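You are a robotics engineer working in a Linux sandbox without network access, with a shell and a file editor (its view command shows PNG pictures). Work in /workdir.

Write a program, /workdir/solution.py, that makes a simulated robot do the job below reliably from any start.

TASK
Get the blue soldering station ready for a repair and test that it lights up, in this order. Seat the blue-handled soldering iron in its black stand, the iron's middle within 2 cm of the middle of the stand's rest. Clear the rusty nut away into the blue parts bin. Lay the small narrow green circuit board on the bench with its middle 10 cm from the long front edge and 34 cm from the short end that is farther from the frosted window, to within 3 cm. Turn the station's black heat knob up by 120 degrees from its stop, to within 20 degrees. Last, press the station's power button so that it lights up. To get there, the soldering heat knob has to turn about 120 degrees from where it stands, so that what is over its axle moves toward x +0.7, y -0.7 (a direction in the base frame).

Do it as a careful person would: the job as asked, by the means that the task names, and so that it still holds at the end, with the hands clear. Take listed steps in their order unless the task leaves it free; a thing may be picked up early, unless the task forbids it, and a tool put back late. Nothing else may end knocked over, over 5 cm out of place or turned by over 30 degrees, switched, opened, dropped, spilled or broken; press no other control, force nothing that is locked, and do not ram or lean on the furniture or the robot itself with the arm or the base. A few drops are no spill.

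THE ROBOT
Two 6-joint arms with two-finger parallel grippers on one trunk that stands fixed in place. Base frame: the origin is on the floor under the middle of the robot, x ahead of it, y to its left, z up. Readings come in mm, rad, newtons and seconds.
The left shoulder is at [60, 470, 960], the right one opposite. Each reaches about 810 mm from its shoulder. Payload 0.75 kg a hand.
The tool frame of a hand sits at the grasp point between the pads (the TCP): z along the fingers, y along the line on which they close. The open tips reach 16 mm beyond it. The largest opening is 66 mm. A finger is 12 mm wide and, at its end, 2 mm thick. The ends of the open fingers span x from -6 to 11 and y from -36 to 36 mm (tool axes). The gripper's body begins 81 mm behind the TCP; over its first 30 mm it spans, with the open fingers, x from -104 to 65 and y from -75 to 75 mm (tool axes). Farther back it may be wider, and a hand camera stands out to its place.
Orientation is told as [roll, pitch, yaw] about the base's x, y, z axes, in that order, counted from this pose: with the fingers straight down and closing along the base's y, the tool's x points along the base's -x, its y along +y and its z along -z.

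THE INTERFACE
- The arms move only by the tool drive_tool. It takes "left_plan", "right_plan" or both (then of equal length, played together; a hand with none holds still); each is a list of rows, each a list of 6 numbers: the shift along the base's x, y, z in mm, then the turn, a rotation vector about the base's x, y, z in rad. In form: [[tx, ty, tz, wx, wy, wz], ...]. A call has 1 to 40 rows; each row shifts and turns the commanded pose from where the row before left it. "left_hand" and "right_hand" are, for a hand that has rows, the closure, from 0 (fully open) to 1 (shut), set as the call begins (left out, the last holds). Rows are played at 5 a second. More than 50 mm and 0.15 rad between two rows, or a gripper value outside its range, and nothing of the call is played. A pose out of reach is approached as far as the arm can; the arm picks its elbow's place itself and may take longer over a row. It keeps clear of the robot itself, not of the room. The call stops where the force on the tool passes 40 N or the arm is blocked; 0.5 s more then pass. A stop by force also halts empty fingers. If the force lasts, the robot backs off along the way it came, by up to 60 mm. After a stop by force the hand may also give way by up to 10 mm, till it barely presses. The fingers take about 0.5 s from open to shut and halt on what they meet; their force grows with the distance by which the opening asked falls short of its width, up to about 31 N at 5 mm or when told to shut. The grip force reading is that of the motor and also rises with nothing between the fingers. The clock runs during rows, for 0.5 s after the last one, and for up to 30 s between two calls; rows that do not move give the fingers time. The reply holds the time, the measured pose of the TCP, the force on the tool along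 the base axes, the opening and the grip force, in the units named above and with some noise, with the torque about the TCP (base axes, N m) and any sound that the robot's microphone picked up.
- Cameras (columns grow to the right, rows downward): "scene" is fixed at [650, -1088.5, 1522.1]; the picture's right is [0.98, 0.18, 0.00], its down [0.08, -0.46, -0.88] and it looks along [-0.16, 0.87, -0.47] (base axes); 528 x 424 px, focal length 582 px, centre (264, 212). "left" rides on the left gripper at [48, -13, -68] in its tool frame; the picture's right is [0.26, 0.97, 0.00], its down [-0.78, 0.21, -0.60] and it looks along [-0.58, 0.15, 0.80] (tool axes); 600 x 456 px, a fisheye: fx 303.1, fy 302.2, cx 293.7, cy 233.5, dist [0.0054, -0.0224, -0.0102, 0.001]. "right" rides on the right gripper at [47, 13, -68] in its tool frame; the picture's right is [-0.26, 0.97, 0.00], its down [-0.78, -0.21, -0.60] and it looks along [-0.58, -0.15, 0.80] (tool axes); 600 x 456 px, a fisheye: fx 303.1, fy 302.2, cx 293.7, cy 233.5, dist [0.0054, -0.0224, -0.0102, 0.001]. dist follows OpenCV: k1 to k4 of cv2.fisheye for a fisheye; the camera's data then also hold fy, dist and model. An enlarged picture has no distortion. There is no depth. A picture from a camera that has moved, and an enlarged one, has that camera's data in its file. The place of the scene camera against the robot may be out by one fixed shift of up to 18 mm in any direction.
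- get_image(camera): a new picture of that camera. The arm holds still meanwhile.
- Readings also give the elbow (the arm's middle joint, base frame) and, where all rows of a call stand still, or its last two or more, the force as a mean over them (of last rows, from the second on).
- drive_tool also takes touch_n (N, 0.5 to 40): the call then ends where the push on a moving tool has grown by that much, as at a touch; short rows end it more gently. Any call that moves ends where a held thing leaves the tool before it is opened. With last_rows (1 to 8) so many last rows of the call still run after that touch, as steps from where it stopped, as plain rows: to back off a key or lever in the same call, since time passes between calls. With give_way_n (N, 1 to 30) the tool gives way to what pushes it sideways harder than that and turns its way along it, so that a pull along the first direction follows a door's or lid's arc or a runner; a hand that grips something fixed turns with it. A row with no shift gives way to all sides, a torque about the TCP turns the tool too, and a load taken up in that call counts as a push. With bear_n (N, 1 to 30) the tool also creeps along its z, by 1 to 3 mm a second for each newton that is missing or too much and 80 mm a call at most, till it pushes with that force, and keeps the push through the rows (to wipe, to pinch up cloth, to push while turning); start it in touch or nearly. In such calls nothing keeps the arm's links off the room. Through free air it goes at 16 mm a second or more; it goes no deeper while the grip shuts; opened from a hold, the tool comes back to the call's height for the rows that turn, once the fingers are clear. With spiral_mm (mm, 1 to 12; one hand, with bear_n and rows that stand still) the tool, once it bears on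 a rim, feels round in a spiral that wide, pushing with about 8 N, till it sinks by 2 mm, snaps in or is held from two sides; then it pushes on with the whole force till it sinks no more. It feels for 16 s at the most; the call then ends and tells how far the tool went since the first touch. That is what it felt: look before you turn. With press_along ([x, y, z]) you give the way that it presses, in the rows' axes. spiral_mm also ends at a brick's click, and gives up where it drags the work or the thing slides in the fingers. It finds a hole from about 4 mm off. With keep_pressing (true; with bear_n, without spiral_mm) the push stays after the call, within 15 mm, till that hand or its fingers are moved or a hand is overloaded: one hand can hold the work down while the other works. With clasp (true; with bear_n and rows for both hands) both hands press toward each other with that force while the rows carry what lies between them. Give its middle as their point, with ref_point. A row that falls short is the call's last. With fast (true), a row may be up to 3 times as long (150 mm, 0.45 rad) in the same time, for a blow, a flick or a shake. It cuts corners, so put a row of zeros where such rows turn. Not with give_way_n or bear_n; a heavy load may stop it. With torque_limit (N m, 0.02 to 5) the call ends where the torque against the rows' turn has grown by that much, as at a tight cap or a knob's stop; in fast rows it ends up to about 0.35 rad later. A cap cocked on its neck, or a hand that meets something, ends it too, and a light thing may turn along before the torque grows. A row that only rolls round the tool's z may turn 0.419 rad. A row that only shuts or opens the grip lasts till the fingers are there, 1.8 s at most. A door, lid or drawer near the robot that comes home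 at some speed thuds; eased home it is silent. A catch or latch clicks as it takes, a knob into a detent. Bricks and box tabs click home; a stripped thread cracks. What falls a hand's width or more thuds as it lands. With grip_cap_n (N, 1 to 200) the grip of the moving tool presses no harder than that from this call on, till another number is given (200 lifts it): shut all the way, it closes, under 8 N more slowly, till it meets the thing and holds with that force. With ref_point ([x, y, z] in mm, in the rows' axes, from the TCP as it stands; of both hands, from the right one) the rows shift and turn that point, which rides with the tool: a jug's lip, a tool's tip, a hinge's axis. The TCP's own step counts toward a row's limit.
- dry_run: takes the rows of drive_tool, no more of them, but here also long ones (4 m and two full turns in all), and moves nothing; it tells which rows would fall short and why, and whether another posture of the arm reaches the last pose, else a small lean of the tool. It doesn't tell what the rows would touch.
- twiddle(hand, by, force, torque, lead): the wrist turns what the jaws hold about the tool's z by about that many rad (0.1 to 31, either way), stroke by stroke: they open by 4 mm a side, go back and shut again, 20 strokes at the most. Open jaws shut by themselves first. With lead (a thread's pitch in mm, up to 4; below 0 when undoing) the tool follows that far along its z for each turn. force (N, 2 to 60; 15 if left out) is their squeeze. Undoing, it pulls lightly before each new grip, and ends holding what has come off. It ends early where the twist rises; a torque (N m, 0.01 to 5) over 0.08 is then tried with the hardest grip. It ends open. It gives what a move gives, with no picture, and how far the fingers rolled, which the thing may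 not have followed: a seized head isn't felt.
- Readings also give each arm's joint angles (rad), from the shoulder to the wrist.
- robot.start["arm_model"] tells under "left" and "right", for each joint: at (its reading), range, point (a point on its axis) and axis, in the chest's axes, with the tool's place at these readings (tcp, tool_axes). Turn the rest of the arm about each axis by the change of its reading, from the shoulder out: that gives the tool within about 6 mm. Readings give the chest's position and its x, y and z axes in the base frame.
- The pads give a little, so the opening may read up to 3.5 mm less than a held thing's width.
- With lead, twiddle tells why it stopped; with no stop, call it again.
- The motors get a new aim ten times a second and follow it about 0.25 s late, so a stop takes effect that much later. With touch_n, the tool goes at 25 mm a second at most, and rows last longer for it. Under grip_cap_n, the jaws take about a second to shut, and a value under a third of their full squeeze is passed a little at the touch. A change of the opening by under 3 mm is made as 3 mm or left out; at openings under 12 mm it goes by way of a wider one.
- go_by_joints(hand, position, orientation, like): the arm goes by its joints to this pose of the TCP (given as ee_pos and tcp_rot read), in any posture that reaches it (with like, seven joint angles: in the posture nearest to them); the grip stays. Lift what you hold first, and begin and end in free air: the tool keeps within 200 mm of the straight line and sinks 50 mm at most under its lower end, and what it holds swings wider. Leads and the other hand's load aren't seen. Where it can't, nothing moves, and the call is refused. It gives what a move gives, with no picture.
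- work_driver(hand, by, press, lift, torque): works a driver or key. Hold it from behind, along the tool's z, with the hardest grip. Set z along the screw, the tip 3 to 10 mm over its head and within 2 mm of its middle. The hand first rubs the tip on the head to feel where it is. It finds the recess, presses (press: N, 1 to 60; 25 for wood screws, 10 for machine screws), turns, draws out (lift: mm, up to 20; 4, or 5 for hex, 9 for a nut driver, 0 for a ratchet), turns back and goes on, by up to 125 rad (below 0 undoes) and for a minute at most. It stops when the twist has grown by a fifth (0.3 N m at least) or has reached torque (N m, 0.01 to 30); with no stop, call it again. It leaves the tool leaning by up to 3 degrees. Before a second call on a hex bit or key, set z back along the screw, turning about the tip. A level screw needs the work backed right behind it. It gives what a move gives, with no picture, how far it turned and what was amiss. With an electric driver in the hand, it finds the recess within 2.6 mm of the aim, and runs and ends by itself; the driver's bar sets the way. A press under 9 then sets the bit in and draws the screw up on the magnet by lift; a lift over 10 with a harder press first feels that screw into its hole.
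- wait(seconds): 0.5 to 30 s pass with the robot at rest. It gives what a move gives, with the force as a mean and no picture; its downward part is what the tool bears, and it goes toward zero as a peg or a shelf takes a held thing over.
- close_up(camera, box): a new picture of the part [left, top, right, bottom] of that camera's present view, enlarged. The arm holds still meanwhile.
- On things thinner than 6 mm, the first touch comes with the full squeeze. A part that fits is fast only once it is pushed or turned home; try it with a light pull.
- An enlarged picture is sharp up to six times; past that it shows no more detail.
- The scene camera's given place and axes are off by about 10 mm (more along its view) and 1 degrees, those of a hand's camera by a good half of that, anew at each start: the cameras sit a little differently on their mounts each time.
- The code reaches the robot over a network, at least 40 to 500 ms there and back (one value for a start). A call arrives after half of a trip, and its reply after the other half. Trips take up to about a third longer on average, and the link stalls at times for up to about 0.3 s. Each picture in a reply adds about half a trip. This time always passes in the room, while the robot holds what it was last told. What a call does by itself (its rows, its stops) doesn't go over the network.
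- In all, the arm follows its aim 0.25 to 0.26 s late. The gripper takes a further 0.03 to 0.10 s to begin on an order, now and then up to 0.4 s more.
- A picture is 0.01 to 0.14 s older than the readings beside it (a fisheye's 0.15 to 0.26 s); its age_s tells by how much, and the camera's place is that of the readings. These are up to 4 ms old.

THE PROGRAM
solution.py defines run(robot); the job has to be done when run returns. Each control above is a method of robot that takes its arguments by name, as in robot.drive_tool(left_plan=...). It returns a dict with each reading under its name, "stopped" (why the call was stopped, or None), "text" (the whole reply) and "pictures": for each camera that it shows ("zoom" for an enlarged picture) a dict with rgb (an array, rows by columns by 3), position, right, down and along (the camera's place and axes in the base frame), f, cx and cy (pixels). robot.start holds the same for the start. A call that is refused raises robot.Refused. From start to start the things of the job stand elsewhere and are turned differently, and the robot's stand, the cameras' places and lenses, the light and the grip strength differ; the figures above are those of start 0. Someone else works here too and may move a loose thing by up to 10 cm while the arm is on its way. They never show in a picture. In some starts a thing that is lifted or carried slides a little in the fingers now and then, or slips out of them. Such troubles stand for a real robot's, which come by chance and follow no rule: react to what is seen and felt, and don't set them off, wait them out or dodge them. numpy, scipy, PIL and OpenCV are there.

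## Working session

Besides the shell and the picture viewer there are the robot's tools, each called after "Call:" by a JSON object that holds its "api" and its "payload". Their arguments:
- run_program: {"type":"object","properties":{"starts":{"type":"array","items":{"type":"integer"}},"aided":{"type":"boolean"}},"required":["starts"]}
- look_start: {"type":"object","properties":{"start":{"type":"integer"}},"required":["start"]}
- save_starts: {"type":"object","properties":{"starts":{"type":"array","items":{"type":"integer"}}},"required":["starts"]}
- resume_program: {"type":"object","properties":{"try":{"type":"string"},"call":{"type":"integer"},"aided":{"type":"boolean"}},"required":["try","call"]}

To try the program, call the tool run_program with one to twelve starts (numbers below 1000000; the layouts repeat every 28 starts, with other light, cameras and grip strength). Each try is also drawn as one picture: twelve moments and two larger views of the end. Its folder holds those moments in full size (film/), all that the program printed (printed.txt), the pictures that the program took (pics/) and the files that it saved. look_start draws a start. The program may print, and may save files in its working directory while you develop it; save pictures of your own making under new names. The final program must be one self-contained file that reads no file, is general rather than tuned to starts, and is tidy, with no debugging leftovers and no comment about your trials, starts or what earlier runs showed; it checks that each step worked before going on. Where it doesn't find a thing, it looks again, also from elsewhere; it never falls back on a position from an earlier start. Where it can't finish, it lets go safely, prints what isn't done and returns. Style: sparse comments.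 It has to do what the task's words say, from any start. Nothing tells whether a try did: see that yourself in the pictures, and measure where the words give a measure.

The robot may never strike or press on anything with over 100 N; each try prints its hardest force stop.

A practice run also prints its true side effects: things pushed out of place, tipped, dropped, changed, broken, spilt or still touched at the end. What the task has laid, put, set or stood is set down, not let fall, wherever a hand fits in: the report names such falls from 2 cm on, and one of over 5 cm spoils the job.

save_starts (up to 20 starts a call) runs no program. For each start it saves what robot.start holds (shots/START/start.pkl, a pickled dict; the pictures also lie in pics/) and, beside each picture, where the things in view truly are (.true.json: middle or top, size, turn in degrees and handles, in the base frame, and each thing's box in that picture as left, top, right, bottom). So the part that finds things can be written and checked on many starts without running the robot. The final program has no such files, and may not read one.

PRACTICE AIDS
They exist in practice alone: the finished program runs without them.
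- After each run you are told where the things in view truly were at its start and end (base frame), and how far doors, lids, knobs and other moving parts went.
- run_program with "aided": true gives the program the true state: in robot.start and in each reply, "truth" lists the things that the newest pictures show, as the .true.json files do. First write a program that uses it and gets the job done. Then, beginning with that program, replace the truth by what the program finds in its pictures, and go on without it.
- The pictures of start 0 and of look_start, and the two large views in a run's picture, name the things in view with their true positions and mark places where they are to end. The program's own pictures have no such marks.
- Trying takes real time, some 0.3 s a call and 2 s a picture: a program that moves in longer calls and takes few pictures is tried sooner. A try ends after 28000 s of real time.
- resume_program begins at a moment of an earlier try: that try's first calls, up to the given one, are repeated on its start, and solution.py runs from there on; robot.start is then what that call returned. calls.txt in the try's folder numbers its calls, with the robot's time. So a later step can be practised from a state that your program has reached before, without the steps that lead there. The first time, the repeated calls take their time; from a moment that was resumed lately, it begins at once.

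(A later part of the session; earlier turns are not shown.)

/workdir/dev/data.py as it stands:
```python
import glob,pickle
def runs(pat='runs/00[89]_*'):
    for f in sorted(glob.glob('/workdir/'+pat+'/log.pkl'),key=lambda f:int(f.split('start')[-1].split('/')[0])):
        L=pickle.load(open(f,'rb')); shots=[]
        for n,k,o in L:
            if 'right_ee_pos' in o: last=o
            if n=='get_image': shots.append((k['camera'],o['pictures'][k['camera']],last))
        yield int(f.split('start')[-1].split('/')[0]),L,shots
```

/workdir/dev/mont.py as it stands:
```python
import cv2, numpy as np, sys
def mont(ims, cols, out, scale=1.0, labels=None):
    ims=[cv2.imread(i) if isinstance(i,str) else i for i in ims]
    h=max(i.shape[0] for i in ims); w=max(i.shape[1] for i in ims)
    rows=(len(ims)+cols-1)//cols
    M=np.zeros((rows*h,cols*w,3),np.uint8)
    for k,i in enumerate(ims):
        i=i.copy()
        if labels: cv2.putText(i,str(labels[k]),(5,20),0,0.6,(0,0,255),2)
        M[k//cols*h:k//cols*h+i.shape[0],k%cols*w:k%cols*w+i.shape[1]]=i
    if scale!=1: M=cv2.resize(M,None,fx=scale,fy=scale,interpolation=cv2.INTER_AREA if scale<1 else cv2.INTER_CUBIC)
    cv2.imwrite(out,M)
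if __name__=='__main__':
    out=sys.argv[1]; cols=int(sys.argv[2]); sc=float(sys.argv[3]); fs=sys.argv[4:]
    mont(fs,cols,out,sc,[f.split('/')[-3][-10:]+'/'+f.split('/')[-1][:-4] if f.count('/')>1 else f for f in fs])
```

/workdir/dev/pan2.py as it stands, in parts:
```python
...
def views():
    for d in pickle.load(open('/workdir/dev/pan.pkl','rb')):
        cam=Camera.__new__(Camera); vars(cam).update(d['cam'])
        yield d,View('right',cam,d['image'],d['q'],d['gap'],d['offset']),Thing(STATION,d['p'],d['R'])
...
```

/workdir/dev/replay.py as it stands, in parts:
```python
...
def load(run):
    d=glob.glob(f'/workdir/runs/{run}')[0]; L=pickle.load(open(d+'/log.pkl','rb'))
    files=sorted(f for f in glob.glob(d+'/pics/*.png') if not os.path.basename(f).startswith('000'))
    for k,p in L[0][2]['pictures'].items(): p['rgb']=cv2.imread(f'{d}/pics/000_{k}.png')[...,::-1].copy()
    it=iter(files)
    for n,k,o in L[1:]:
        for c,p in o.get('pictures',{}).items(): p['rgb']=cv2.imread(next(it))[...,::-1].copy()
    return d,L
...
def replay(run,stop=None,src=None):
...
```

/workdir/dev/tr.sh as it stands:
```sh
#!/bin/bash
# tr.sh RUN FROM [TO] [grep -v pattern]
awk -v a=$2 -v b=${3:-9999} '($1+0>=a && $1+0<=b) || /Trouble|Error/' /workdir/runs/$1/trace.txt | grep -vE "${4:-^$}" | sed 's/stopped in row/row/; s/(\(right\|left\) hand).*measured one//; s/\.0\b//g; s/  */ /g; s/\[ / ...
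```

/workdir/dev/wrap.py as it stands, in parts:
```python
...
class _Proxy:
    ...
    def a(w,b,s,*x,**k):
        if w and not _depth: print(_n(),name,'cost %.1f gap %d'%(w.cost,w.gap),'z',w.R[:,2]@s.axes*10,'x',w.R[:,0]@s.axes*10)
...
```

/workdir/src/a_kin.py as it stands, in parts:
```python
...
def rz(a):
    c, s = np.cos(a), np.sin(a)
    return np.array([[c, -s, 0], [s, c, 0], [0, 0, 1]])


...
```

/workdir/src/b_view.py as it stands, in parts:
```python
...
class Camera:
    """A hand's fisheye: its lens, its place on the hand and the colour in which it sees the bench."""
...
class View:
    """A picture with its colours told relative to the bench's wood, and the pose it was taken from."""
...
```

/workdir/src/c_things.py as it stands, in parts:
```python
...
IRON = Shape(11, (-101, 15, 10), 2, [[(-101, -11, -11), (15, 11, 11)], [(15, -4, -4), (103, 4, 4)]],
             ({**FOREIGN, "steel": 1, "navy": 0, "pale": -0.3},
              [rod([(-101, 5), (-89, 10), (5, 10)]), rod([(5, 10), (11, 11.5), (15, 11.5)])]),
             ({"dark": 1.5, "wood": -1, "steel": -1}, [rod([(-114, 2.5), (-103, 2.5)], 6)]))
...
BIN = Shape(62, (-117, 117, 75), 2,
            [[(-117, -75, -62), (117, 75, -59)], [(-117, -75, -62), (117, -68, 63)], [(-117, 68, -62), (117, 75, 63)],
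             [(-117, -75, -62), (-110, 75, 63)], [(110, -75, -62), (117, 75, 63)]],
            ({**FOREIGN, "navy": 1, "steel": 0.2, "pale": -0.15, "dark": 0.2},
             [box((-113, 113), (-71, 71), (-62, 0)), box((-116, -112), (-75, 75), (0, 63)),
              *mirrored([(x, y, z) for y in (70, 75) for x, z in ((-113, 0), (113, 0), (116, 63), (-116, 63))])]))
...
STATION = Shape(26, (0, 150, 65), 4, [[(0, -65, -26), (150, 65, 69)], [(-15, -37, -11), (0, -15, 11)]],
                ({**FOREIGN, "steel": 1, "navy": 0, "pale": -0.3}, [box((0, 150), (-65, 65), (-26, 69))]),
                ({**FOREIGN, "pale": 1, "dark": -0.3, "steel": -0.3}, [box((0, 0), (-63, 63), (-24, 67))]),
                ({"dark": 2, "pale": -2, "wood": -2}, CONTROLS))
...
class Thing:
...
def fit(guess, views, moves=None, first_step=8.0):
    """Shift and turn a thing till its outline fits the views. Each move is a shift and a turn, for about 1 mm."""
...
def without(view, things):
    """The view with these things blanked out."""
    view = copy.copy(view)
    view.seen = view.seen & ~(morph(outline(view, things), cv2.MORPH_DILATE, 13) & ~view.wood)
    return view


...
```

```bash
cd /workdir; ls runs | tail -15; dev/tr.sh 017_start2 0 140 'move|locate|gap' | head -120
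```

```text
016_start23
016_start3
016_start8
017_start0
017_start10
017_start11
017_start15
017_start16
017_start17
017_start2
017_start20
017_start21
017_start27
017_start3
017_start8
3 TRUTH iron [695,-147,911] -45 [893,929] stand [418,-145,931] -44 nut [491,-4,906] -72 [900,912] board [363,-110,903] 45 [900,907]
5 TRUTH iron [695,-147,911] -45 [893,929] stand [418,-145,931] -44 nut [491,-4,906] -72 [900,912] board [363,-110,903] 45 [900,907]
7 TRUTH iron [695,-147,911] -45 [893,929] stand [418,-145,931] -44 nut [491,-4,906] -72 [900,912] board [363,-110,903] 45 [900,907]
9 TRUTH iron [695,-147,911] -45 [893,929] stand [418,-145,931] -44 nut [491,-4,906] -72 [900,912] board [363,-110,903] 45 [900,907]
11 TRUTH iron [695,-147,911] -45 [893,929] stand [418,-145,931] -44 nut [491,-4,906] -72 [900,912] board [363,-110,903] 45 [900,907]
11 ##### make_room
11 ##### seat_iron
11 ##### slide iron
14 TRUTH iron [695,-147,911] -45 [893,929] stand [418,-145,931] -44 nut [491,-4,906] -72 [900,912] board [363,-110,903] 45 [900,907]
21 ##### hunt iron
23 TRUTH iron [669,-169,911] -45 [893,929] stand [418,-145,931] -44 nut [491,-4,906] -72 [900,912] board [363,-110,903] 45 [900,907]
25 TRUTH iron [669,-169,911] -45 [893,929] stand [418,-145,931] -44 nut [491,-4,906] -72 [900,912] board [363,-110,903] 45 [900,907]
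29 STOP row 21 [[-0.2,-0.1,0.3],[-10.6,-7.3,-5.3]]
29 ##### recover
30 ##### hunt iron
32 TRUTH iron [560,-147,912] -109 [892,932] stand [418,-145,931] -44 nut [491,-4,906] -72 [900,912] board [363,-110,903] 45 [900,907]
36 TRUTH iron [560,-147,912] -109 [892,932] stand [418,-145,931] -44 nut [491,-4,906] -72 [900,912] board [363,-110,903] 45 [900,907]
40 STOP row 31 [[-0.7,-0.4,-0.8],[8,6.5,8]]
40 ##### recover
41 ##### hunt iron
43 TRUTH iron [573,-87,913] -27 [896,930] stand [418,-145,931] -44 nut [491,-4,906] -72 [900,912] board [363,-110,903] 45 [900,907]
47 TRUTH iron [573,-87,913] -27 [896,930] stand [418,-145,931] -44 nut [491,-4,906] -72 [900,912] board [363,-110,903] 45 [900,907]
53 TRUTH iron [466,-96,989] 45 [962,1016] stand [418,-145,931] -44 nut [491,-4,906] -72 [900,912] board [363,-110,903] 45 [900,907]
53 load iron was [14.2 0 6.4] now [25.4 0 4.9] turn [0 6.3 -0 ] q 0.83 
53 ##### hunt stand
55 TRUTH iron [511,-186,1060] 56 [1023,1097] stand [418,-145,931] -44 nut [491,-4,906] -72 [900,912] board [363,-110,903] 45 [900,907]
55 load iron was [25.4 0 4.9] now [26.3 0 13.2] turn [-0 -18.9 -0 ] q 0.80 
57 TRUTH iron [478,-88,976] 44 [946,1006] stand [418,-145,931] -44 nut [491,-4,906] -72 [900,912] board [363,-110,903] 45 [900,907]
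57 load iron was [26.3 0 13.2] now [27.6 0 6.7] turn [0 14.3 -0 ] q 0.88 
59 TRUTH iron [479,-87,995] 44 [966,1023] stand [418,-145,931] -44 nut [491,-4,906] -72 [900,912] board [363,-110,903] 45 [900,907]
59 load iron was [27.6 0 6.7] now [27.6 0 6.7] turn [0 0 0] q 0.88 KEPT
68 TRUTH iron [475,-89,926] 44 [885,967] stand [419,-144,931] -44 nut [491,-4,906] -72 [900,912] board [363,-110,903] 45 [900,907]
70 TRUTH iron [475,-89,926] 44 [885,967] stand [419,-144,931] -44 nut [491,-4,906] -72 [900,912] board [363,-110,903] 45 [900,907]
70 iron_offset [77.6 -1.6 -5.2] ('q 0.86','dir',array([9.8,-0.4,-1.9]))
73 TRUTH iron [475,-89,926] 44 [885,967] stand [419,-144,931] -44 nut [491,-4,906] -72 [900,912] board [363,-110,903] 45 [900,907]
75 TRUTH iron [475,-89,926] 44 [885,967] stand [419,-144,931] -44 nut [491,-4,906] -72 [900,912] board [363,-110,903] 45 [900,907]
78 ##### free_lead
81 TRUTH iron [473,-87,964] 47 [919,1008] stand [420,-146,931] -43 nut [491,-4,906] -72 [900,912] board [363,-110,903] 45 [900,907]
81 load iron was [8.3 0 6.7] now [12.4 0 4.1] turn [-0 18.3 0 ] q 0.55 
81 ##### hunt stand
83 TRUTH iron [521,-170,1046] 58 [991,1101] stand [420,-146,931] -43 nut [491,-4,906] -72 [900,912] board [363,-110,903] 45 [900,907]
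83 load iron was [12.4 0 4.1] now [-2.5 0 3.8] turn [0 1.1 0 ] q 0.73 
85 TRUTH iron [469,-91,983] 48 [963,1003] stand [420,-146,931] -43 nut [491,-4,906] -72 [900,912] board [363,-110,903] 45 [900,907]
85 load iron was [-2.5 0 3.8] now [-2.5 0 3.8] turn [0 0 0] q 0.73 KEPT
94 TRUTH iron [468,-96,926] 43 [885,967] stand [411,-149,931] -47 nut [491,-4,906] -72 [900,912] board [363,-110,903] 45 [900,907]
96 TRUTH iron [468,-96,926] 43 [885,967] stand [411,-149,931] -47 nut [491,-4,906] -72 [900,912] board [363,-110,903] 45 [900,907]
96 iron_offset [79.1 -0 -5.4] ('q 0.86','dir',array([9.8,0 ,-1.9]))
99 TRUTH iron [468,-96,926] 43 [885,967] stand [411,-149,931] -47 nut [491,-4,906] -72 [900,912] board [363,-110,903] 45 [900,907]
101 TRUTH iron [468,-96,926] 43 [885,967] stand [411,-149,931] -47 nut [491,-4,906] -72 [900,912] board [363,-110,903] 45 [900,907]
103 TRUTH iron [468,-96,926] 43 [885,967] stand [411,-149,931] -47 nut [491,-4,906] -72 [900,912] board [363,-110,903] 45 [900,907]
105 TRUTH iron [468,-96,926] 43 [885,967] stand [411,-149,931] -47 nut [491,-4,906] -72 [900,912] board [363,-110,903] 45 [900,907]
107 TRUTH iron [468,-96,926] 43 [885,967] stand [411,-149,931] -47 nut [491,-4,906] -72 [900,912] board [363,-110,903] 45 [900,907]
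110 ##### free_lead
113 TRUTH iron [465,-98,944] 44 [886,1001] stand [413,-151,931] -46 nut [491,-4,906] -72 [900,912] board [363,-110,903] 45 [900,907]
113 load iron was [7.7 -0 5.9] now [6.5 -0 1.5] turn [-0 32.1 -0 ] q 0.51 
113 ##### hunt stand
115 TRUTH iron [505,-187,1025] 55 [958,1092] stand [413,-151,931] -46 nut [491,-4,906] -72 [900,912] board [363,-110,903] 45 [900,907]
115 load iron was [6.5 -0 1.5] now [1.1 -0 1 ] turn [-0 4.6 -0 ] q 0.54 
117 TRUTH iron [472,-101,987] 43 [953,1020] stand [413,-151,931] -46 nut [491,-4,906] -72 [900,912] board [363,-110,903] 45 [900,907]
117 load iron was [1.1 -0 1 ] now [5.3 -0 0.8] turn [-0 11.5 -0 ] q 0.59 
calls 124 real 536 cpu 37
```

```bash
cd /workdir; cat dev/pics.py; python3 dev/pics.py 017_start2 25 36 47 53 59 68 70 81 85 && ls runs/017_start2 runs/017_start2/film; dev/tr.sh 017_start2 20 68 'TRUTH|locate'
```

```text
import sys,glob,pickle,os; sys.path.insert(0,'/workdir/dev')
import mont
def pics(run):
    L=pickle.load(open(f'/workdir/runs/{run}/log.pkl','rb')); fs=sorted(f for f in glob.glob(f'/workdir/runs/{run}/pics/*.png') if '/000' not in f)
    return dict(zip([i for i,l in enumerate(L) if i and l[2].get('pictures')],fs)),L
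if __name__=='__main__':
    ims=[];lab=[]
    for a in sys.argv[1:]:
        if '_' in a: P,_=pics(a); r=a.split('start')[1]
        else: k=int(a); k=sorted(P)[k] if k<0 else k; ims.append(P[k]); lab.append(f'{r}:{k}')
    mont.mont(ims,min(len(ims),3) if len(ims)<7 else 4,'/workdir/dev/a.png',float(os.environ.get('SC',0.85 if len(ims)<7 else 0.7)),lab)
runs/017_start2:
calls.txt
film
film.png
log.pkl
pics
printed.txt
solution.py
trace.txt

runs/017_start2/film:
00_0s.png
01_26s.png
02_47s.png
03_66s.png
04_84s.png
05_111s.png
06_139s.png
07_168s.png
08_200s.png
09_225s.png
10_268s.png
11_313s.png
20 gap 34.8 -> 34.9 0
21 move R 6 at [576 -129 962] err [0.6 0.6 -1 ] F [21 14 -1] gap 34.9 
21 ##### hunt iron
22 move R 29 at [624 -288 1071] err [-0.5 0.3 -0.6] F [0 1 -8] gap 34.9 
23 find iron True [320 208.1 11 ] yaw 0 q 0.85 seen 0.30 moved [0.5 1.5 -2.6]
23 iron_way cost 27.1 gap 35 z [0 4.2 -9.1] x [10 -0 -0]
24 move R 21 at [638 -178 962] err [-0.7 -0.1 0.1] F [-30 -13 -7] gap 34.9 
25 find iron True [322.5 207.1 11 ] yaw -1 q 0.64 seen 1.00 moved [2.5 -1 0 ]
26 move R 4 at [648 -172 938] err [0.1 0 0.2] F [-29 -15 -5] gap 34.9 
27 move R 4 at [653 -167 924] err [0.2 -0.4 2.5] F [-26 -12 -2] gap 34.9 
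28 gap 0 -> 17.8 33
28 seat_way cost 0.2 gap 36 z [-0.8 1 -9.9] x [0 -10 -1]
29 STOP row 21 [[-0.2,-0.1,0.3],[-10.6,-7.3,-5.3]]
29 move R 29 at [495 -133 1001] err [82.8 11.6 6.8] F [-11 -7 -5] gap 0 row 21 
29 ##### recover
30 gap 66 -> 65.9 0
30 ##### hunt iron
31 move R 16 at [524 -241 1078] err [0.4 1.2 1.8] F [0 0 -8] gap 65.9 
32 find iron True [194.3 219.1 11 ] yaw 117 q 0.78 seen 1.00 moved [12.9 106.1 -76 ]
32 iron_way cost 17.7 gap 50 z [-0.4 4.3 -9 ] x [-4.7 7.9 4 ]
33 gap 50 -> 50 0.1
35 move R 41 calls 2 at [562 -95 961] err [0.4 0.5 2.3] F [-13 -9 -2] gap 50 
36 find iron True [198.5 216.2 11 ] yaw 115 q 0.78 seen 1.00 moved [4.2 -2.9 0 ]
37 move R 4 at [570 -92 935] err [0.3 -0.7 1.2] F [-19 -14 -2] gap 50 
38 move R 4 at [574 -86 921] err [-0.3 -1.4 2.4] F [-21 -16 0] gap 50 
39 gap 0 -> 16.8 32.8
39 seat_way cost 9.9 gap 36 z [-0.1 -3.2 -9.5] x [-0.1 -9.5 3.2]
40 STOP row 31 [[-0.7,-0.4,-0.8],[8,6.5,8]]
40 move R 53 at [483 -113 1078] err [67.9 27.5 87.8] F [8 6 8] gap 0 row 31 
40 ##### recover
41 gap 66 -> 65.9 0
41 ##### hunt iron
42 move R 31 at [508 -217 1073] err [-0.2 -2.6 -3.6] F [-12 -7 -3] gap 65.9 
43 find iron True [120.5 173.2 11 ] yaw 200 q 0.78 seen 0.77 moved [-28.6 49.9 -155 ]
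43 iron_way cost 28 gap 35 z [1.4 2.3 -9.6] x [-9.3 -3 -2 ]
44 gap 35 -> 35.1 0
46 move R 22 calls 2 at [493 -60 961] err [-0.3 0.2 -2.2] F [23 25 4] gap 35.1 
47 find iron True [127 175.6 11 ] yaw 199 q 0.74 seen 1.00 moved [6.6 2.4 0 ]
49 move R 4 calls 2 at [506 -63 936] err [-0.3 -1 -0.8] F [-22 -22 -6] gap 35.1 
50 move R 4 at [510 -62 921] err [-0.7 -1 1.3] F [-5 -4 4] gap 34.9 
51 gap 0 -> 16.8 33.2
51 seat_way cost 3.4 gap 36 z [0 3.1 -9.5] x [-0 -9.5 -3.1]
52 move R 25 at [416 -140 990] err [0.1 -0.8 -1.3] F [15 14 2] gap 16.8 
53 load iron was [14.2 0 6.4] now [25.4 0 4.9] turn [0 6.3 -0 ] q 0.83 
53 ##### hunt stand
54 move R 11 at [470 -235 1080] err [-0.7 -0.7 0 ] F [-22 -12 -14] gap 16.8 
55 load iron was [25.4 0 4.9] now [26.3 0 13.2] turn [-0 -18.9 -0 ] q 0.80 
55 find stand True [126.5 48.8 31 ] yaw 89 q 1.01 seen 0.46 moved [-0.5 2 0 ]
55 seat_way cost 69.6 gap 36 z [0 0.9 -10 ] x [-0.2 -10 -0.9]
56 move R 11 at [427 -129 992] err [1 -0.3 -4.7] F [5 5 6] gap 16.8 
57 load iron was [26.3 0 13.2] now [27.6 0 6.7] turn [0 14.3 -0 ] q 0.88 
57 seat_way cost 69.3 gap 36 z [0.1 3.4 -9.4] x [-0.2 -9.4 -3.4]
58 move R 7 at [426 -130 995] err [0.4 -0.6 -1.3] F [16 14 1] gap 16.8 
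59 load iron was [27.6 0 6.7] now [27.6 0 6.7] turn [0 0 0] q 0.88 KEPT
60 move R 3 at [425 -130 972] err [-0.2 -0.4 0.5] F [2 1 6] gap 16.8 
62 move R 6 calls 2 at [427 -129 954] err [1 0.8 4.3] F [5 4 15] gap 16.8 
63 move R 7 at [418 -137 948] err [0.1 -0.4 -1.3] F [15 14 -1] gap 16.8 
64 gap 36 -> 35.7 0
65 move R 6 at [407 -150 992] err [0.1 -1.5 -0.1] F [0 0 -9] gap 35.9 
66 gap 66 -> 65.9 0.1
67 move R 12 at [375 -105 1080] err [0.4 -1.1 0.5] F [-16 -20 -13] gap 65.9 
```

View /workdir/dev/a.png

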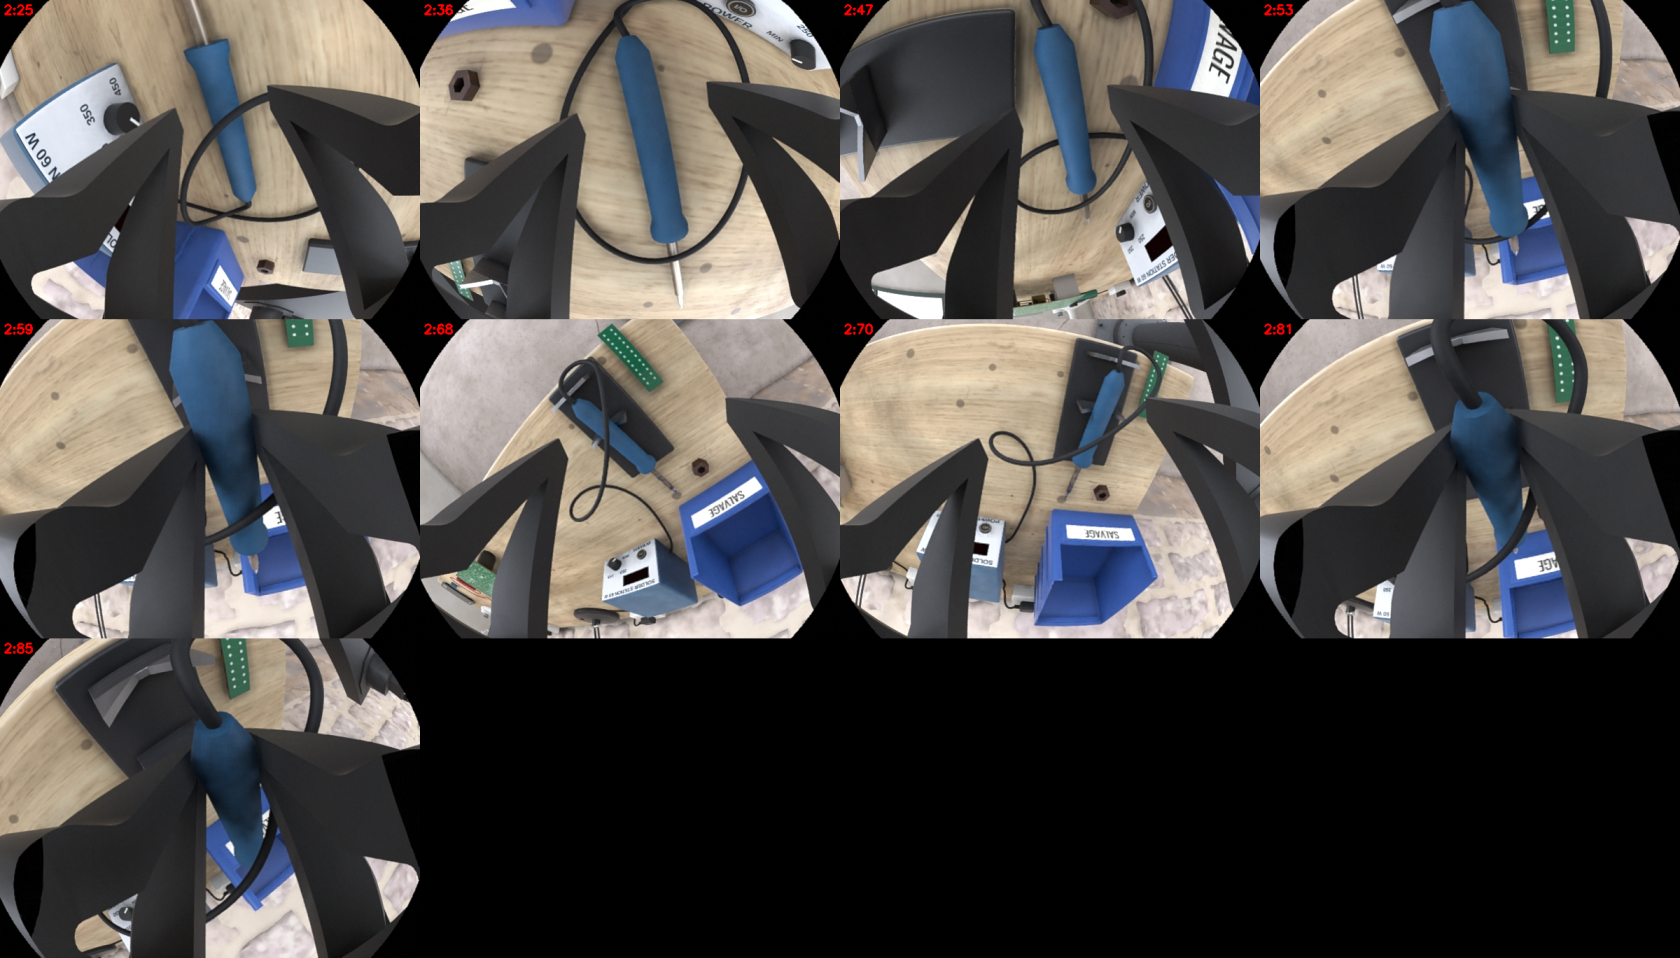

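View /workdir/runs/017_start2/film.png

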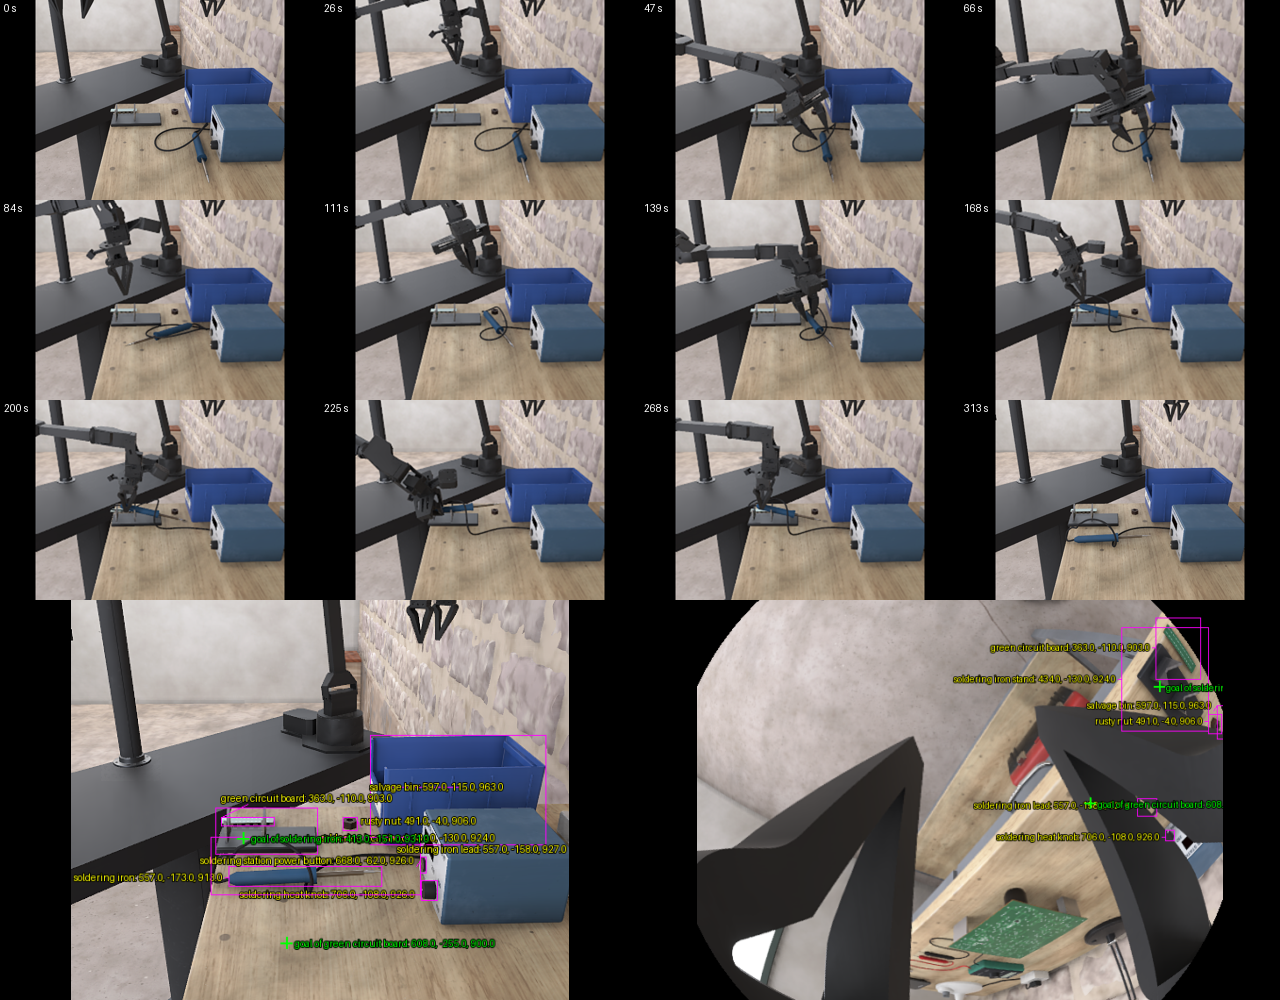

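```bash
cd /workdir; cat dev/replay.py; ls dev
```

```text
"""Offline replay of a run with the sources given (default: the run's own solution.py). Keeps a snapshot per picture."""
import sys,glob,pickle,re,os,copy,time; sys.path.insert(0,'/workdir/dev')
import numpy as np, cv2, mont
class End(Exception): pass
def load(run):
    d=glob.glob(f'/workdir/runs/{run}')[0]; L=pickle.load(open(d+'/log.pkl','rb'))
    files=sorted(f for f in glob.glob(d+'/pics/*.png') if not os.path.basename(f).startswith('000'))
    for k,p in L[0][2]['pictures'].items(): p['rgb']=cv2.imread(f'{d}/pics/000_{k}.png')[...,::-1].copy()
    it=iter(files)
    for n,k,o in L[1:]:
        for c,p in o.get('pictures',{}).items(): p['rgb']=cv2.imread(next(it))[...,::-1].copy()
    return d,L
class Fake:
    class Refused(Exception): pass
    def __init__(s,L,stop=None): s.L=L; s.i=0; s.start=L[0][2]; s.stop=min(stop or len(L),len(L)); s.before=lambda i:None
    def __getattr__(s,name):
        def call(**k):
            s.before(s.i); s.i+=1
            if s.i>=s.stop or s.L[s.i][0]!=name: raise End(s.i)
            if 'refused' in s.L[s.i][2]: raise s.Refused(s.L[s.i][2]['refused'])
            return s.L[s.i][2]
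        return call
def replay(run,stop=None,src=None):
    d,L=load(run); code=open(d+'/solution.py').read().split('# ===== practice')[0] if src is None else ''.join(open(f).read() for f in sorted(glob.glob('/workdir/src/*.py')))
    full=open(d+'/solution.py').read()
    if '\ndef _run(' in full: code+='\n_n=_say=lambda *a:0\ndef run('+full.split('\ndef _run(')[1]
    N={}; exec(code,N); exec('def overlay'+open('/workdir/dev/prep.py').read().split('def overlay')[1],N)
    R=Fake(L,stop); jobs=[]; snaps={}; init=N['Job'].__init__
    def i2(s,r): init(s,r); jobs.append(s)
    N['Job'].__init__=i2
    vinit=N['View'].__init__; views={}
    def v2(s,*a,**k):
        vinit(s,*a,**k)
        for i in range(R.i,0,-1):
            if any(p['rgb'] is s.image for p in L[i][2].get('pictures',{}).values()): views[i]=s; break
    N['View'].__init__=v2
    def before(i):
        j=jobs[0]; th=dict(j.things)
        for a in (j.left,j.right):
            if a.load is not None: p,Rr=a.pose; th[a.load.shape]=N['Thing'](a.load.shape,p+Rr@a.load.p,Rr@a.load.R)
        snaps[i]=(th,None if j.lead is None else np.array(j.lead.data),{a.side:(a.q.copy(),a.gap) for a in (j.left,j.right)})
    R.before=before
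    try: N['run'](R)
    except End: pass
    except N['Trouble'] as e: print('Trouble',e)
    before(R.i)
    return N,jobs[0],views,snaps,L
if __name__=='__main__':
    # replay.py RUN [first last] : overlays
    a=[int(x) for x in sys.argv[2:]] or [12,999]
    N,job,views,snaps,L=replay(sys.argv[1],stop=None if a[-1]>900 else max(a)+2)
    keys=[k for k in sorted(views) if (a[0]<=k<=a[1] if len(a)==2 else k in a)][:12]; ims=[]
    for k in keys:
        th,lead,_=snaps[max(k,min(i for i in snaps if len(snaps[i][0])>1))]; im=N['overlay'](views[k],list(th.values()))
        if lead is not None and os.environ.get('LEAD'):
            for p in views[k].pixel(lead[::3]): cv2.circle(im,tuple(map(int,p)),1,(0,255,255),-1)
        ims.append(im)
    mont.mont(ims,min(3,len(ims)) if len(ims)<10 else 4,'/workdir/dev/a.png',float(os.environ.get('SC',0.85 if len(ims)<7 else 0.7)),keys)
a.png
b1.png
b2.png
base.py
build.sh
data.py
ed.py
ex1.py
ex2.py
ex3.py
ex4.py
exp_press.py
exp_seat.py
lag2.pkl
lag2.py
lag3.py
lag4.py
lagfit.py
lagtrace.py
loc0.py
m_right0.png
m_right12.png
m_right24.png
m_scene0.png
m_scene12.png
m_scene24.png
mont.py
mounts.pkl
off.pkl
p006.pkl
p1.py
p2.py
p3.py
pan.pkl
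pan.py
pan2.py
pan3.py
pan4.py
pics.py
plan.py
prep.py
replay.py
seatsum.py
survey_eval.py
sv.py
swept.py
t1.py
t10.py
t11.py
t12.py
t13.py
t14.py
t15.py
t16.py
t17.py
t18.py
t19.py
t2.py
t3.py
t4.py
t5.py
t6.py
t7.py
t8.py
t9.py
tr.sh
truth.py
wrap.py
```

```bash
cd /workdir; nproc; free -g | head -2; ls runs | sed 's/_.*//' | uniq -c | tr '\n' ' '; cat > dev/collect.py <<'E'
"""collect.py RUN... : stores light copies of the views of runs, with the believed things and the truth, in dev/sets/RUN.pkl"""
import sys,os,pickle,glob; sys.path.insert(0,'/workdir/dev')
import numpy as np
from replay import replay
from multiprocessing import Pool
def one(run):
    out=f'/workdir/dev/sets/{run}.pkl'
    if os.path.exists(out): return
    try: N,job,views,snaps,L=replay(run)
    except Exception as e: print(run,'failed',repr(e)); return
    names={v:k for k,v in N.items() if isinstance(v,N['Shape'])}
    D=dict(corner=job.corner,axes=job.axes,cams={a.side:dict(vars(a.camera)) for a in (job.left,job.right)},views={})
    for k,v in views.items():
        th=snaps[max(k,min(i for i in snaps if len(snaps[i][0])>1))][0] if k in snaps else {}
        D['views'][k]=dict(side=v.side,image=v.image,q=v.q,gap=v.gap,offset=v.offset,things={names[s]:(t.p,t.R) for s,t in th.items()},truth=L[k][2].get('truth'))
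    pickle.dump(D,open(out,'wb')); print(run,len(views))
if __name__=='__main__':
    os.makedirs('/workdir/dev/sets',exist_ok=True)
    runs=[os.path.basename(d) for a in sys.argv[1:] for d in glob.glob('/workdir/runs/'+a)]
    with Pool(4) as p: p.map(one,runs,1)
E
OMP_NUM_THREADS=1 timeout 570 python3 dev/collect.py '017_*' '014_*' '013_*'
```

```text
2
               total        used        free      shared  buff/cache   available
Mem:               3           0           3           0           0           3
      1 002       1 004       1 005       1 006       1 007       2 008      12 009       2 010       2 011       2 012       4 013       4 014      12 015       6 016      12 017 
```

```bash
cd /workdir; ls dev/sets; pkill -f collect.py; sed -i 's/^    with Pool(4).*/    for r in runs: one(r)/; /^from multiprocessing/d' dev/collect.py; time OMP_NUM_THREADS=1 timeout 200 python3 dev/collect.py 017_start2; ls -la dev/sets
```

```text
013_start11.pkl
013_start26.pkl
013_start4.pkl
014_start0.pkl
014_start11.pkl
014_start4.pkl
017_start0.pkl
017_start10.pkl
017_start11.pkl
017_start15.pkl
017_start17.pkl
017_start2.pkl
017_start20.pkl
017_start21.pkl
017_start27.pkl
017_start3.pkl
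017_start8.pkl
total 433024
drwxr-xr-x 2 agent agent     4096 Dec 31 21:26 .
drwxr-xr-x 3 agent agent     4096 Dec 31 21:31 ..
-rw-r--r-- 1 agent agent 12083952 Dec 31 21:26 013_start11.pkl
-rw-r--r-- 1 agent agent 17845370 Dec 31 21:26 013_start26.pkl
-rw-r--r-- 1 agent agent 21138589 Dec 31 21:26 013_start4.pkl
-rw-r--r-- 1 agent agent 24439908 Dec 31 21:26 014_start0.pkl
-rw-r--r-- 1 agent agent 12906537 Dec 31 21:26 014_start11.pkl
-rw-r--r-- 1 agent agent 13729097 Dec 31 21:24 014_start4.pkl
-rw-r--r-- 1 agent agent 31848600 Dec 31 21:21 017_start0.pkl
-rw-r--r-- 1 agent agent 37612177 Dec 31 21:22 017_start10.pkl
-rw-r--r-- 1 agent agent  8789800 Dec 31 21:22 017_start11.pkl
-rw-r--r-- 1 agent agent 36780972 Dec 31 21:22 017_start15.pkl
-rw-r--r-- 1 agent agent 31838919 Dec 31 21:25 017_start17.pkl
-rw-r--r-- 1 agent agent 27719099 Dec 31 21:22 017_start2.pkl
-rw-r--r-- 1 agent agent 30201730 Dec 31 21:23 017_start20.pkl
-rw-r--r-- 1 agent agent 34324723 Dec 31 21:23 017_start21.pkl
-rw-r--r-- 1 agent agent 20317506 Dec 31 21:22 017_start27.pkl
-rw-r--r-- 1 agent agent 37607736 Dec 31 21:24 017_start3.pkl
-rw-r--r-- 1 agent agent 44188279 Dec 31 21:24 017_start8.pkl
real	0m0.185s
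user	0m0.100s
sys	0m0.044s
```

```bash
cd /workdir; cat > dev/sets.py <<'E'
import sys,glob,pickle,os,copy; sys.path.insert(0,'/workdir/dev')
import numpy as np,cv2,mont
exec(''.join(open(f).read() for f in sorted(glob.glob('/workdir/src/*.py'))))
exec('def overlay'+open('/workdir/dev/prep.py').read().split('def overlay')[1])
np.set_printoptions(precision=1,suppress=True,linewidth=200)
class Set:
    def __init__(s,run):
        s.run=run; s.D=pickle.load(open(f'/workdir/dev/sets/{run}.pkl','rb')); s.corner,s.axes=s.D['corner'],s.D['axes']; s.cams={}
        for side,d in s.D['cams'].items():
            c=Camera.__new__(Camera); vars(c).update(d); s.cams[side]=c
        s.keys=sorted(s.D['views'])
    def view(s,k):
        d=s.D['views'][k]; return View(d['side'],s.cams[d['side']],d['image'],d['q'],d['gap'],d['offset'])
    def things(s,k): return {globals()[n]:Thing(globals()[n],p,R) for n,(p,R) in s.D['views'][k]['things'].items()}
    def truth(s,k,name):
        return next((t for t in s.D['views'][k]['truth'] or [] if t['name']==name),None)
def sets(*pats):
    for p in pats or ['*']:
        for f in sorted(glob.glob(f'/workdir/dev/sets/{p}.pkl')): yield Set(os.path.basename(f)[:-4])
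E
cat > dev/dir1.py <<'E'
exec(open('/workdir/dev/sets.py').read())
bad=[];n=0
for S in sets():
    for k in S.keys:
        t=S.truth(k,'soldering iron'); d=S.D['views'][k]
        if not t or d['gap']<30 or t['foot_top_z'][1]-t['foot_top_z'][0]>62: continue
        v=S.view(k); th=S.things(k); v=without(v,[th[x] for x in (STATION,BIN) if x in th])
        c=np.array(t['centre'],float); R=rz(np.radians(t['yaw']))
        a=fit(Thing(IRON,c,R),[v],first_step=4); b=fit(Thing(IRON,c-86*R[:,0],R@rz(np.pi)),[v],first_step=4)
        if max(a.seen,b.seen)<0.3 or max(a.quality,b.quality)<0.4: continue
        n+=1
        if b.score>0.93*a.score: bad.append((S.run,k)); print(S.run,k,'z',c[2],'true %.0f q %.2f seen %.2f | flipped %.0f q %.2f seen %.2f'%(a.score,a.quality,a.seen,b.score,b.quality,b.seen))
print(n,len(bad))
E
time python3 dev/dir1.py
```

```text
013_start11 14 z 911.0 true 1511 q 0.64 seen 1.00 | flipped 2234 q 0.65 seen 1.00
013_start11 31 z 943.0 true 1834 q 0.70 seen 1.00 | flipped 2169 q 0.73 seen 0.98
013_start11 35 z 943.0 true 942 q 0.92 seen 0.39 | flipped 1062 q 0.87 seen 0.34
013_start11 38 z 943.0 true 1674 q 0.78 seen 0.91 | flipped 3323 q 0.76 seen 0.97
013_start11 48 z 943.0 true 1755 q 0.69 seen 0.99 | flipped 3236 q 0.63 seen 0.98
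013_start11 52 z 943.0 true 1940 q 0.81 seen 0.96 | flipped 3723 q 0.47 seen 1.00
013_start26 5 z 911.0 true 771 q 0.76 seen 0.53 | flipped 797 q 0.66 seen 0.58
013_start26 14 z 911.0 true 2637 q 0.71 seen 1.00 | flipped 3892 q 0.63 seen 1.00
013_start26 27 z 936.0 true 2366 q 0.92 seen 1.00 | flipped 2491 q 0.85 seen 1.00
013_start26 29 z 936.0 true 1828 q 0.92 seen 0.75 | flipped 2040 q 0.78 seen 0.86
013_start26 31 z 936.0 true 2831 q 0.83 seen 0.99 | flipped 4953 q 0.81 seen 1.00
013_start26 47 z 936.0 true 2278 q 0.92 seen 1.00 | flipped 2455 q 0.90 seen 1.00
013_start26 49 z 936.0 true 1801 q 0.91 seen 0.77 | flipped 2168 q 0.83 seen 0.86
013_start26 51 z 936.0 true 2559 q 0.83 seen 1.00 | flipped 4574 q 0.82 seen 1.00
013_start26 65 z 939.0 true 2213 q 0.88 seen 1.00 | flipped 2437 q 0.86 seen 1.00
013_start26 67 z 939.0 true 1651 q 0.89 seen 0.76 | flipped 1963 q 0.77 seen 0.85
013_start26 69 z 939.0 true 2594 q 0.85 seen 0.93 | flipped 4549 q 0.85 seen 0.95
013_start26 83 z 936.0 true 2348 q 0.91 seen 1.00 | flipped 2455 q 0.87 seen 1.00
013_start26 85 z 936.0 true 1837 q 0.91 seen 0.78 | flipped 2126 q 0.82 seen 0.85
013_start4 14 z 911.0 true 2249 q 0.67 seen 1.00 | flipped 3221 q 0.64 seen 1.00
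013_start4 27 z 937.0 true 2336 q 0.90 seen 1.00 | flipped 2295 q 0.84 seen 1.00
013_start4 29 z 937.0 true 1898 q 0.93 seen 0.85 | flipped 2189 q 0.89 seen 0.88
013_start4 32 z 937.0 true 4199 q 0.91 seen 0.60 | flipped 4427 q 0.82 seen 0.88
013_start4 46 z 936.0 true 2297 q 0.88 seen 1.00 | flipped 2300 q 0.85 seen 1.00
013_start4 48 z 936.0 true 1724 q 0.93 seen 0.76 | flipped 1972 q 0.85 seen 0.82
013_start4 51 z 936.0 true 3354 q 0.90 seen 0.65 | flipped 4499 q 0.81 seen 0.84
014_start0 14 z 911.0 true 3336 q 0.79 seen 0.51 | flipped 3126 q 0.73 seen 0.82
014_start0 32 z 937.0 true 2190 q 0.86 seen 1.00 | flipped 2150 q 0.79 seen 1.00
014_start0 38 z 937.0 true 476 q 0.71 seen 0.42 | flipped 447 q 0.78 seen 0.41
014_start0 81 z 937.0 true 1164 q 0.83 seen 0.85 | flipped 1180 q 0.83 seen 0.77
014_start0 126 z 937.0 true 1838 q 0.85 seen 1.00 | flipped 1974 q 0.81 seen 1.00
014_start11 16 z 911.0 true 1202 q 0.69 seen 1.00 | flipped 1204 q 0.59 seen 1.00
014_start4 14 z 911.0 true 2425 q 0.66 seen 1.00 | flipped 3306 q 0.61 seen 1.00
017_start0 25 z 911.0 true 3045 q 0.78 seen 0.48 | flipped 3329 q 0.77 seen 0.80
017_start0 47 z 936.0 true 2111 q 0.84 seen 1.00 | flipped 2160 q 0.84 seen 1.00
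017_start0 53 z 936.0 true 477 q 0.73 seen 0.43 | flipped 449 q 0.75 seen 0.43
017_start0 90 z 936.0 true 2104 q 0.85 seen 1.00 | flipped 2152 q 0.83 seen 1.00
017_start0 106 z 936.0 true 1136 q 0.79 seen 0.90 | flipped 1179 q 0.80 seen 0.85
017_start0 111 z 936.0 true 2115 q 0.86 seen 1.00 | flipped 2159 q 0.85 seen 1.00
017_start0 151 z 936.0 true 2124 q 0.85 seen 1.00 | flipped 2191 q 0.83 seen 1.00
017_start0 171 z 936.0 true 2107 q 0.85 seen 1.00 | flipped 2140 q 0.83 seen 1.00
017_start10 22 z 912.0 true 2905 q 0.80 seen 0.65 | flipped 3000 q 0.90 seen 0.39
017_start10 31 z 911.0 true 1181 q 0.68 seen 1.00 | flipped 1182 q 0.60 seen 1.00
017_start10 34 z 911.0 true 1555 q 0.60 seen 1.00 | flipped 2651 q 0.60 seen 1.00
017_start10 59 z 936.0 true 1556 q 0.84 seen 1.00 | flipped 1797 q 0.75 seen 1.00
017_start10 61 z 936.0 true 1859 q 0.83 seen 1.00 | flipped 1945 q 0.77 seen 1.00
017_start10 69 z 936.0 true 1246 q 0.81 seen 1.00 | flipped 1393 q 0.78 seen 1.00
017_start10 72 z 936.0 true 1709 q 0.73 seen 1.00 | flipped 1758 q 0.73 seen 0.93
017_start10 95 z 936.0 true 1528 q 0.84 seen 1.00 | flipped 1762 q 0.77 seen 1.00
017_start10 97 z 936.0 true 1810 q 0.84 seen 1.00 | flipped 1935 q 0.77 seen 1.00
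017_start10 100 z 936.0 true 1000 q 0.66 seen 0.80 | flipped 1247 q 0.58 seen 0.92
017_start10 113 z 936.0 true 1352 q 0.83 seen 0.88 | flipped 1483 q 0.81 seen 0.91
017_start10 116 z 936.0 true 1550 q 0.85 seen 1.00 | flipped 1814 q 0.79 seen 1.00
017_start10 118 z 936.0 true 1807 q 0.84 seen 1.00 | flipped 2013 q 0.79 seen 1.00
017_start10 149 z 936.0 true 1513 q 0.82 seen 1.00 | flipped 1781 q 0.76 seen 1.00
017_start10 151 z 936.0 true 1849 q 0.85 seen 1.00 | flipped 1940 q 0.76 seen 1.00
017_start10 168 z 936.0 true 1498 q 0.78 seen 1.00 | flipped 1759 q 0.74 seen 1.00
017_start10 170 z 936.0 true 1816 q 0.82 seen 1.00 | flipped 1926 q 0.76 seen 1.00
017_start11 26 z 911.0 true 1597 q 0.63 seen 1.00 | flipped 2410 q 0.60 seen 1.00
017_start15 25 z 911.0 true 3538 q 0.81 seen 0.68 | flipped 3486 q 0.73 seen 0.90
017_start15 45 z 942.0 true 1587 q 0.77 seen 1.00 | flipped 1872 q 0.75 seen 1.00
017_start15 48 z 942.0 true 2168 q 0.70 seen 1.00 | flipped 3358 q 0.59 seen 1.00
017_start15 53 z 942.0 true 3754 q 0.82 seen 0.66 | flipped 3791 q 0.79 seen 0.94
017_start17 5 z 911.0 true 1745 q 0.82 seen 1.00 | flipped 1627 q 0.74 seen 1.00
017_start17 26 z 911.0 true 3831 q 0.83 seen 0.53 | flipped 4066 q 0.74 seen 0.91
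017_start17 46 z 937.0 true 1476 q 0.79 seen 1.00 | flipped 1887 q 0.80 seen 1.00
017_start17 48 z 937.0 true 2233 q 0.88 seen 1.00 | flipped 2321 q 0.83 seen 1.00
017_start17 54 z 937.0 true 727 q 0.73 seen 1.00 | flipped 897 q 0.76 seen 1.00
017_start17 56 z 937.0 true 628 q 0.70 seen 1.00 | flipped 865 q 0.77 seen 1.00
017_start17 68 z 937.0 true 662 q 0.69 seen 1.00 | flipped 865 q 0.71 seen 1.00
017_start17 75 z 937.0 true 644 q 0.69 seen 1.00 | flipped 867 q 0.76 seen 1.00
017_start17 79 z 937.0 true 388 q 0.82 seen 0.29 | flipped 3993 q 0.46 seen 0.87
017_start17 88 z 937.0 true 1580 q 0.80 seen 1.00 | flipped 2062 q 0.81 seen 1.00
017_start17 92 z 937.0 true 770 q 0.59 seen 0.67 | flipped 1304 q 0.77 seen 0.69
017_start17 120 z 937.0 true 1513 q 0.79 seen 1.00 | flipped 1964 q 0.80 seen 1.00
017_start17 122 z 937.0 true 2213 q 0.86 seen 1.00 | flipped 2237 q 0.78 seen 1.00
017_start17 127 z 937.0 true 523 q 0.86 seen 0.38 | flipped 811 q 0.67 seen 0.58
017_start17 133 z 937.0 true 1220 q 0.82 seen 0.87 | flipped 1585 q 0.68 seen 0.97
017_start17 137 z 937.0 true 2258 q 0.89 seen 1.00 | flipped 2371 q 0.79 seen 0.99
017_start17 139 z 937.0 true 869 q 0.84 seen 0.60 | flipped 927 q 0.81 seen 0.70
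017_start2 23 z 911.0 true 469 q 0.86 seen 0.30 | flipped 472 q 0.69 seen 0.35
017_start2 25 z 911.0 true 2630 q 0.67 seen 1.00 | flipped 3205 q 0.57 seen 1.00
017_start2 32 z 912.0 true 1105 q 0.77 seen 1.00 | flipped 1440 q 0.79 seen 1.00
017_start2 43 z 913.0 true 1113 q 0.83 seen 0.70 | flipped 1158 q 0.75 seen 0.77
017_start20 53 z 936.0 true 840 q 0.88 seen 0.58 | flipped 937 q 0.89 seen 0.64
017_start20 58 z 936.0 true 1303 q 0.76 seen 0.42 | flipped 2048 q 0.79 seen 0.60
017_start21 45 z 936.0 true 1451 q 0.80 seen 1.00 | flipped 1792 q 0.81 seen 1.00
017_start21 47 z 936.0 true 1880 q 0.85 seen 1.00 | flipped 2112 q 0.85 seen 1.00
017_start21 53 z 936.0 true 557 q 0.74 seen 0.66 | flipped 549 q 0.75 seen 0.58
017_start21 55 z 936.0 true 845 q 0.75 seen 1.00 | flipped 1103 q 0.77 seen 1.00
017_start21 85 z 936.0 true 1443 q 0.81 seen 1.00 | flipped 1790 q 0.79 seen 1.00
017_start21 87 z 936.0 true 1876 q 0.86 seen 1.00 | flipped 2016 q 0.80 seen 1.00
017_start21 108 z 936.0 true 811 q 0.90 seen 0.45 | flipped 927 q 0.74 seen 0.58
017_start21 111 z 936.0 true 1464 q 0.82 seen 1.00 | flipped 1820 q 0.80 seen 1.00
017_start21 113 z 936.0 true 1852 q 0.86 seen 1.00 | flipped 2096 q 0.83 seen 1.00
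017_start27 25 z 911.0 true 3781 q 0.83 seen 0.56 | flipped 5616 q 0.80 seen 0.88
017_start27 42 z 936.0 true 2083 q 0.87 seen 1.00 | flipped 2228 q 0.84 seen 1.00
017_start27 44 z 936.0 true 1708 q 0.80 seen 0.99 | flipped 2014 q 0.79 seen 0.99
017_start27 52 z 936.0 true 1771 q 0.87 seen 1.00 | flipped 1699 q 0.83 seen 1.00
017_start3 28 z 911.0 true 1826 q 0.65 seen 1.00 | flipped 2774 q 0.62 seen 1.00
017_start8 14 z 911.0 true 2331 q 0.66 seen 1.00 | flipped 3468 q 0.65 seen 1.00
017_start8 32 z 936.0 true 1586 q 0.77 seen 1.00 | flipped 1922 q 0.76 seen 1.00
017_start8 34 z 936.0 true 1415 q 0.80 seen 1.00 | flipped 2021 q 0.85 seen 1.00
017_start8 42 z 936.0 true 1660 q 0.81 seen 1.00 | flipped 1580 q 0.79 seen 0.97
017_start8 71 z 936.0 true 1546 q 0.76 seen 1.00 | flipped 1851 q 0.74 seen 1.00
017_start8 73 z 936.0 true 1408 q 0.80 seen 1.00 | flipped 1899 q 0.81 seen 1.00
017_start8 76 z 936.0 true 1121 q 0.62 seen 0.53 | flipped 1715 q 0.63 seen 0.54
017_start8 92 z 936.0 true 933 q 0.78 seen 0.88 | flipped 1240 q 0.75 seen 0.95
017_start8 95 z 936.0 true 1577 q 0.77 seen 1.00 | flipped 1838 q 0.75 seen 1.00
017_start8 97 z 936.0 true 1420 q 0.79 seen 1.00 | flipped 1960 q 0.84 seen 1.00
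017_start8 154 z 936.0 true 1561 q 0.77 seen 1.00 | flipped 1850 q 0.72 seen 1.00
017_start8 156 z 936.0 true 1387 q 0.80 seen 1.00 | flipped 1911 q 0.82 seen 1.00
017_start8 163 z 936.0 true 2483 q 0.79 seen 1.00 | flipped 4379 q 0.80 seen 1.00
017_start8 165 z 936.0 true 1943 q 0.76 seen 0.97 | flipped 4547 q 0.69 seen 1.00
017_start8 185 z 939.0 true 1680 q 0.81 seen 1.00 | flipped 1985 q 0.76 seen 1.00
017_start8 187 z 939.0 true 1488 q 0.80 seen 1.00 | flipped 1862 q 0.73 seen 1.00
017_start8 190 z 939.0 true 3037 q 0.75 seen 0.75 | flipped 3232 q 0.79 seen 0.34
017_start8 192 z 939.0 true 2179 q 0.77 seen 1.00 | flipped 4523 q 0.61 seen 1.00
017_start8 194 z 939.0 true 2142 q 0.77 seen 1.00 | flipped 5303 q 0.75 seen 1.00
017_start8 196 z 939.0 true 2185 q 0.75 seen 1.00 | flipped 3949 q 0.71 seen 1.00
017_start8 203 z 939.0 true 572 q 0.87 seen 0.40 | flipped 853 q 0.67 seen 0.58
017_start8 205 z 939.0 true 1193 q 0.73 seen 0.90 | flipped 1447 q 0.70 seen 0.91
017_start8 207 z 939.0 true 3172 q 0.82 seen 0.78 | flipped 3702 q 0.78 seen 0.34
017_start8 209 z 939.0 true 2465 q 0.77 seen 1.00 | flipped 5340 q 0.73 seen 0.99
017_start8 211 z 939.0 true 2546 q 0.73 seen 0.75 | flipped 3591 q 0.79 seen 0.30
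017_start8 213 z 939.0 true 2377 q 0.80 seen 1.00 | flipped 5140 q 0.69 seen 0.99
260 126
real	0m18.644s
user	0m18.568s
sys	0m0.220s
```

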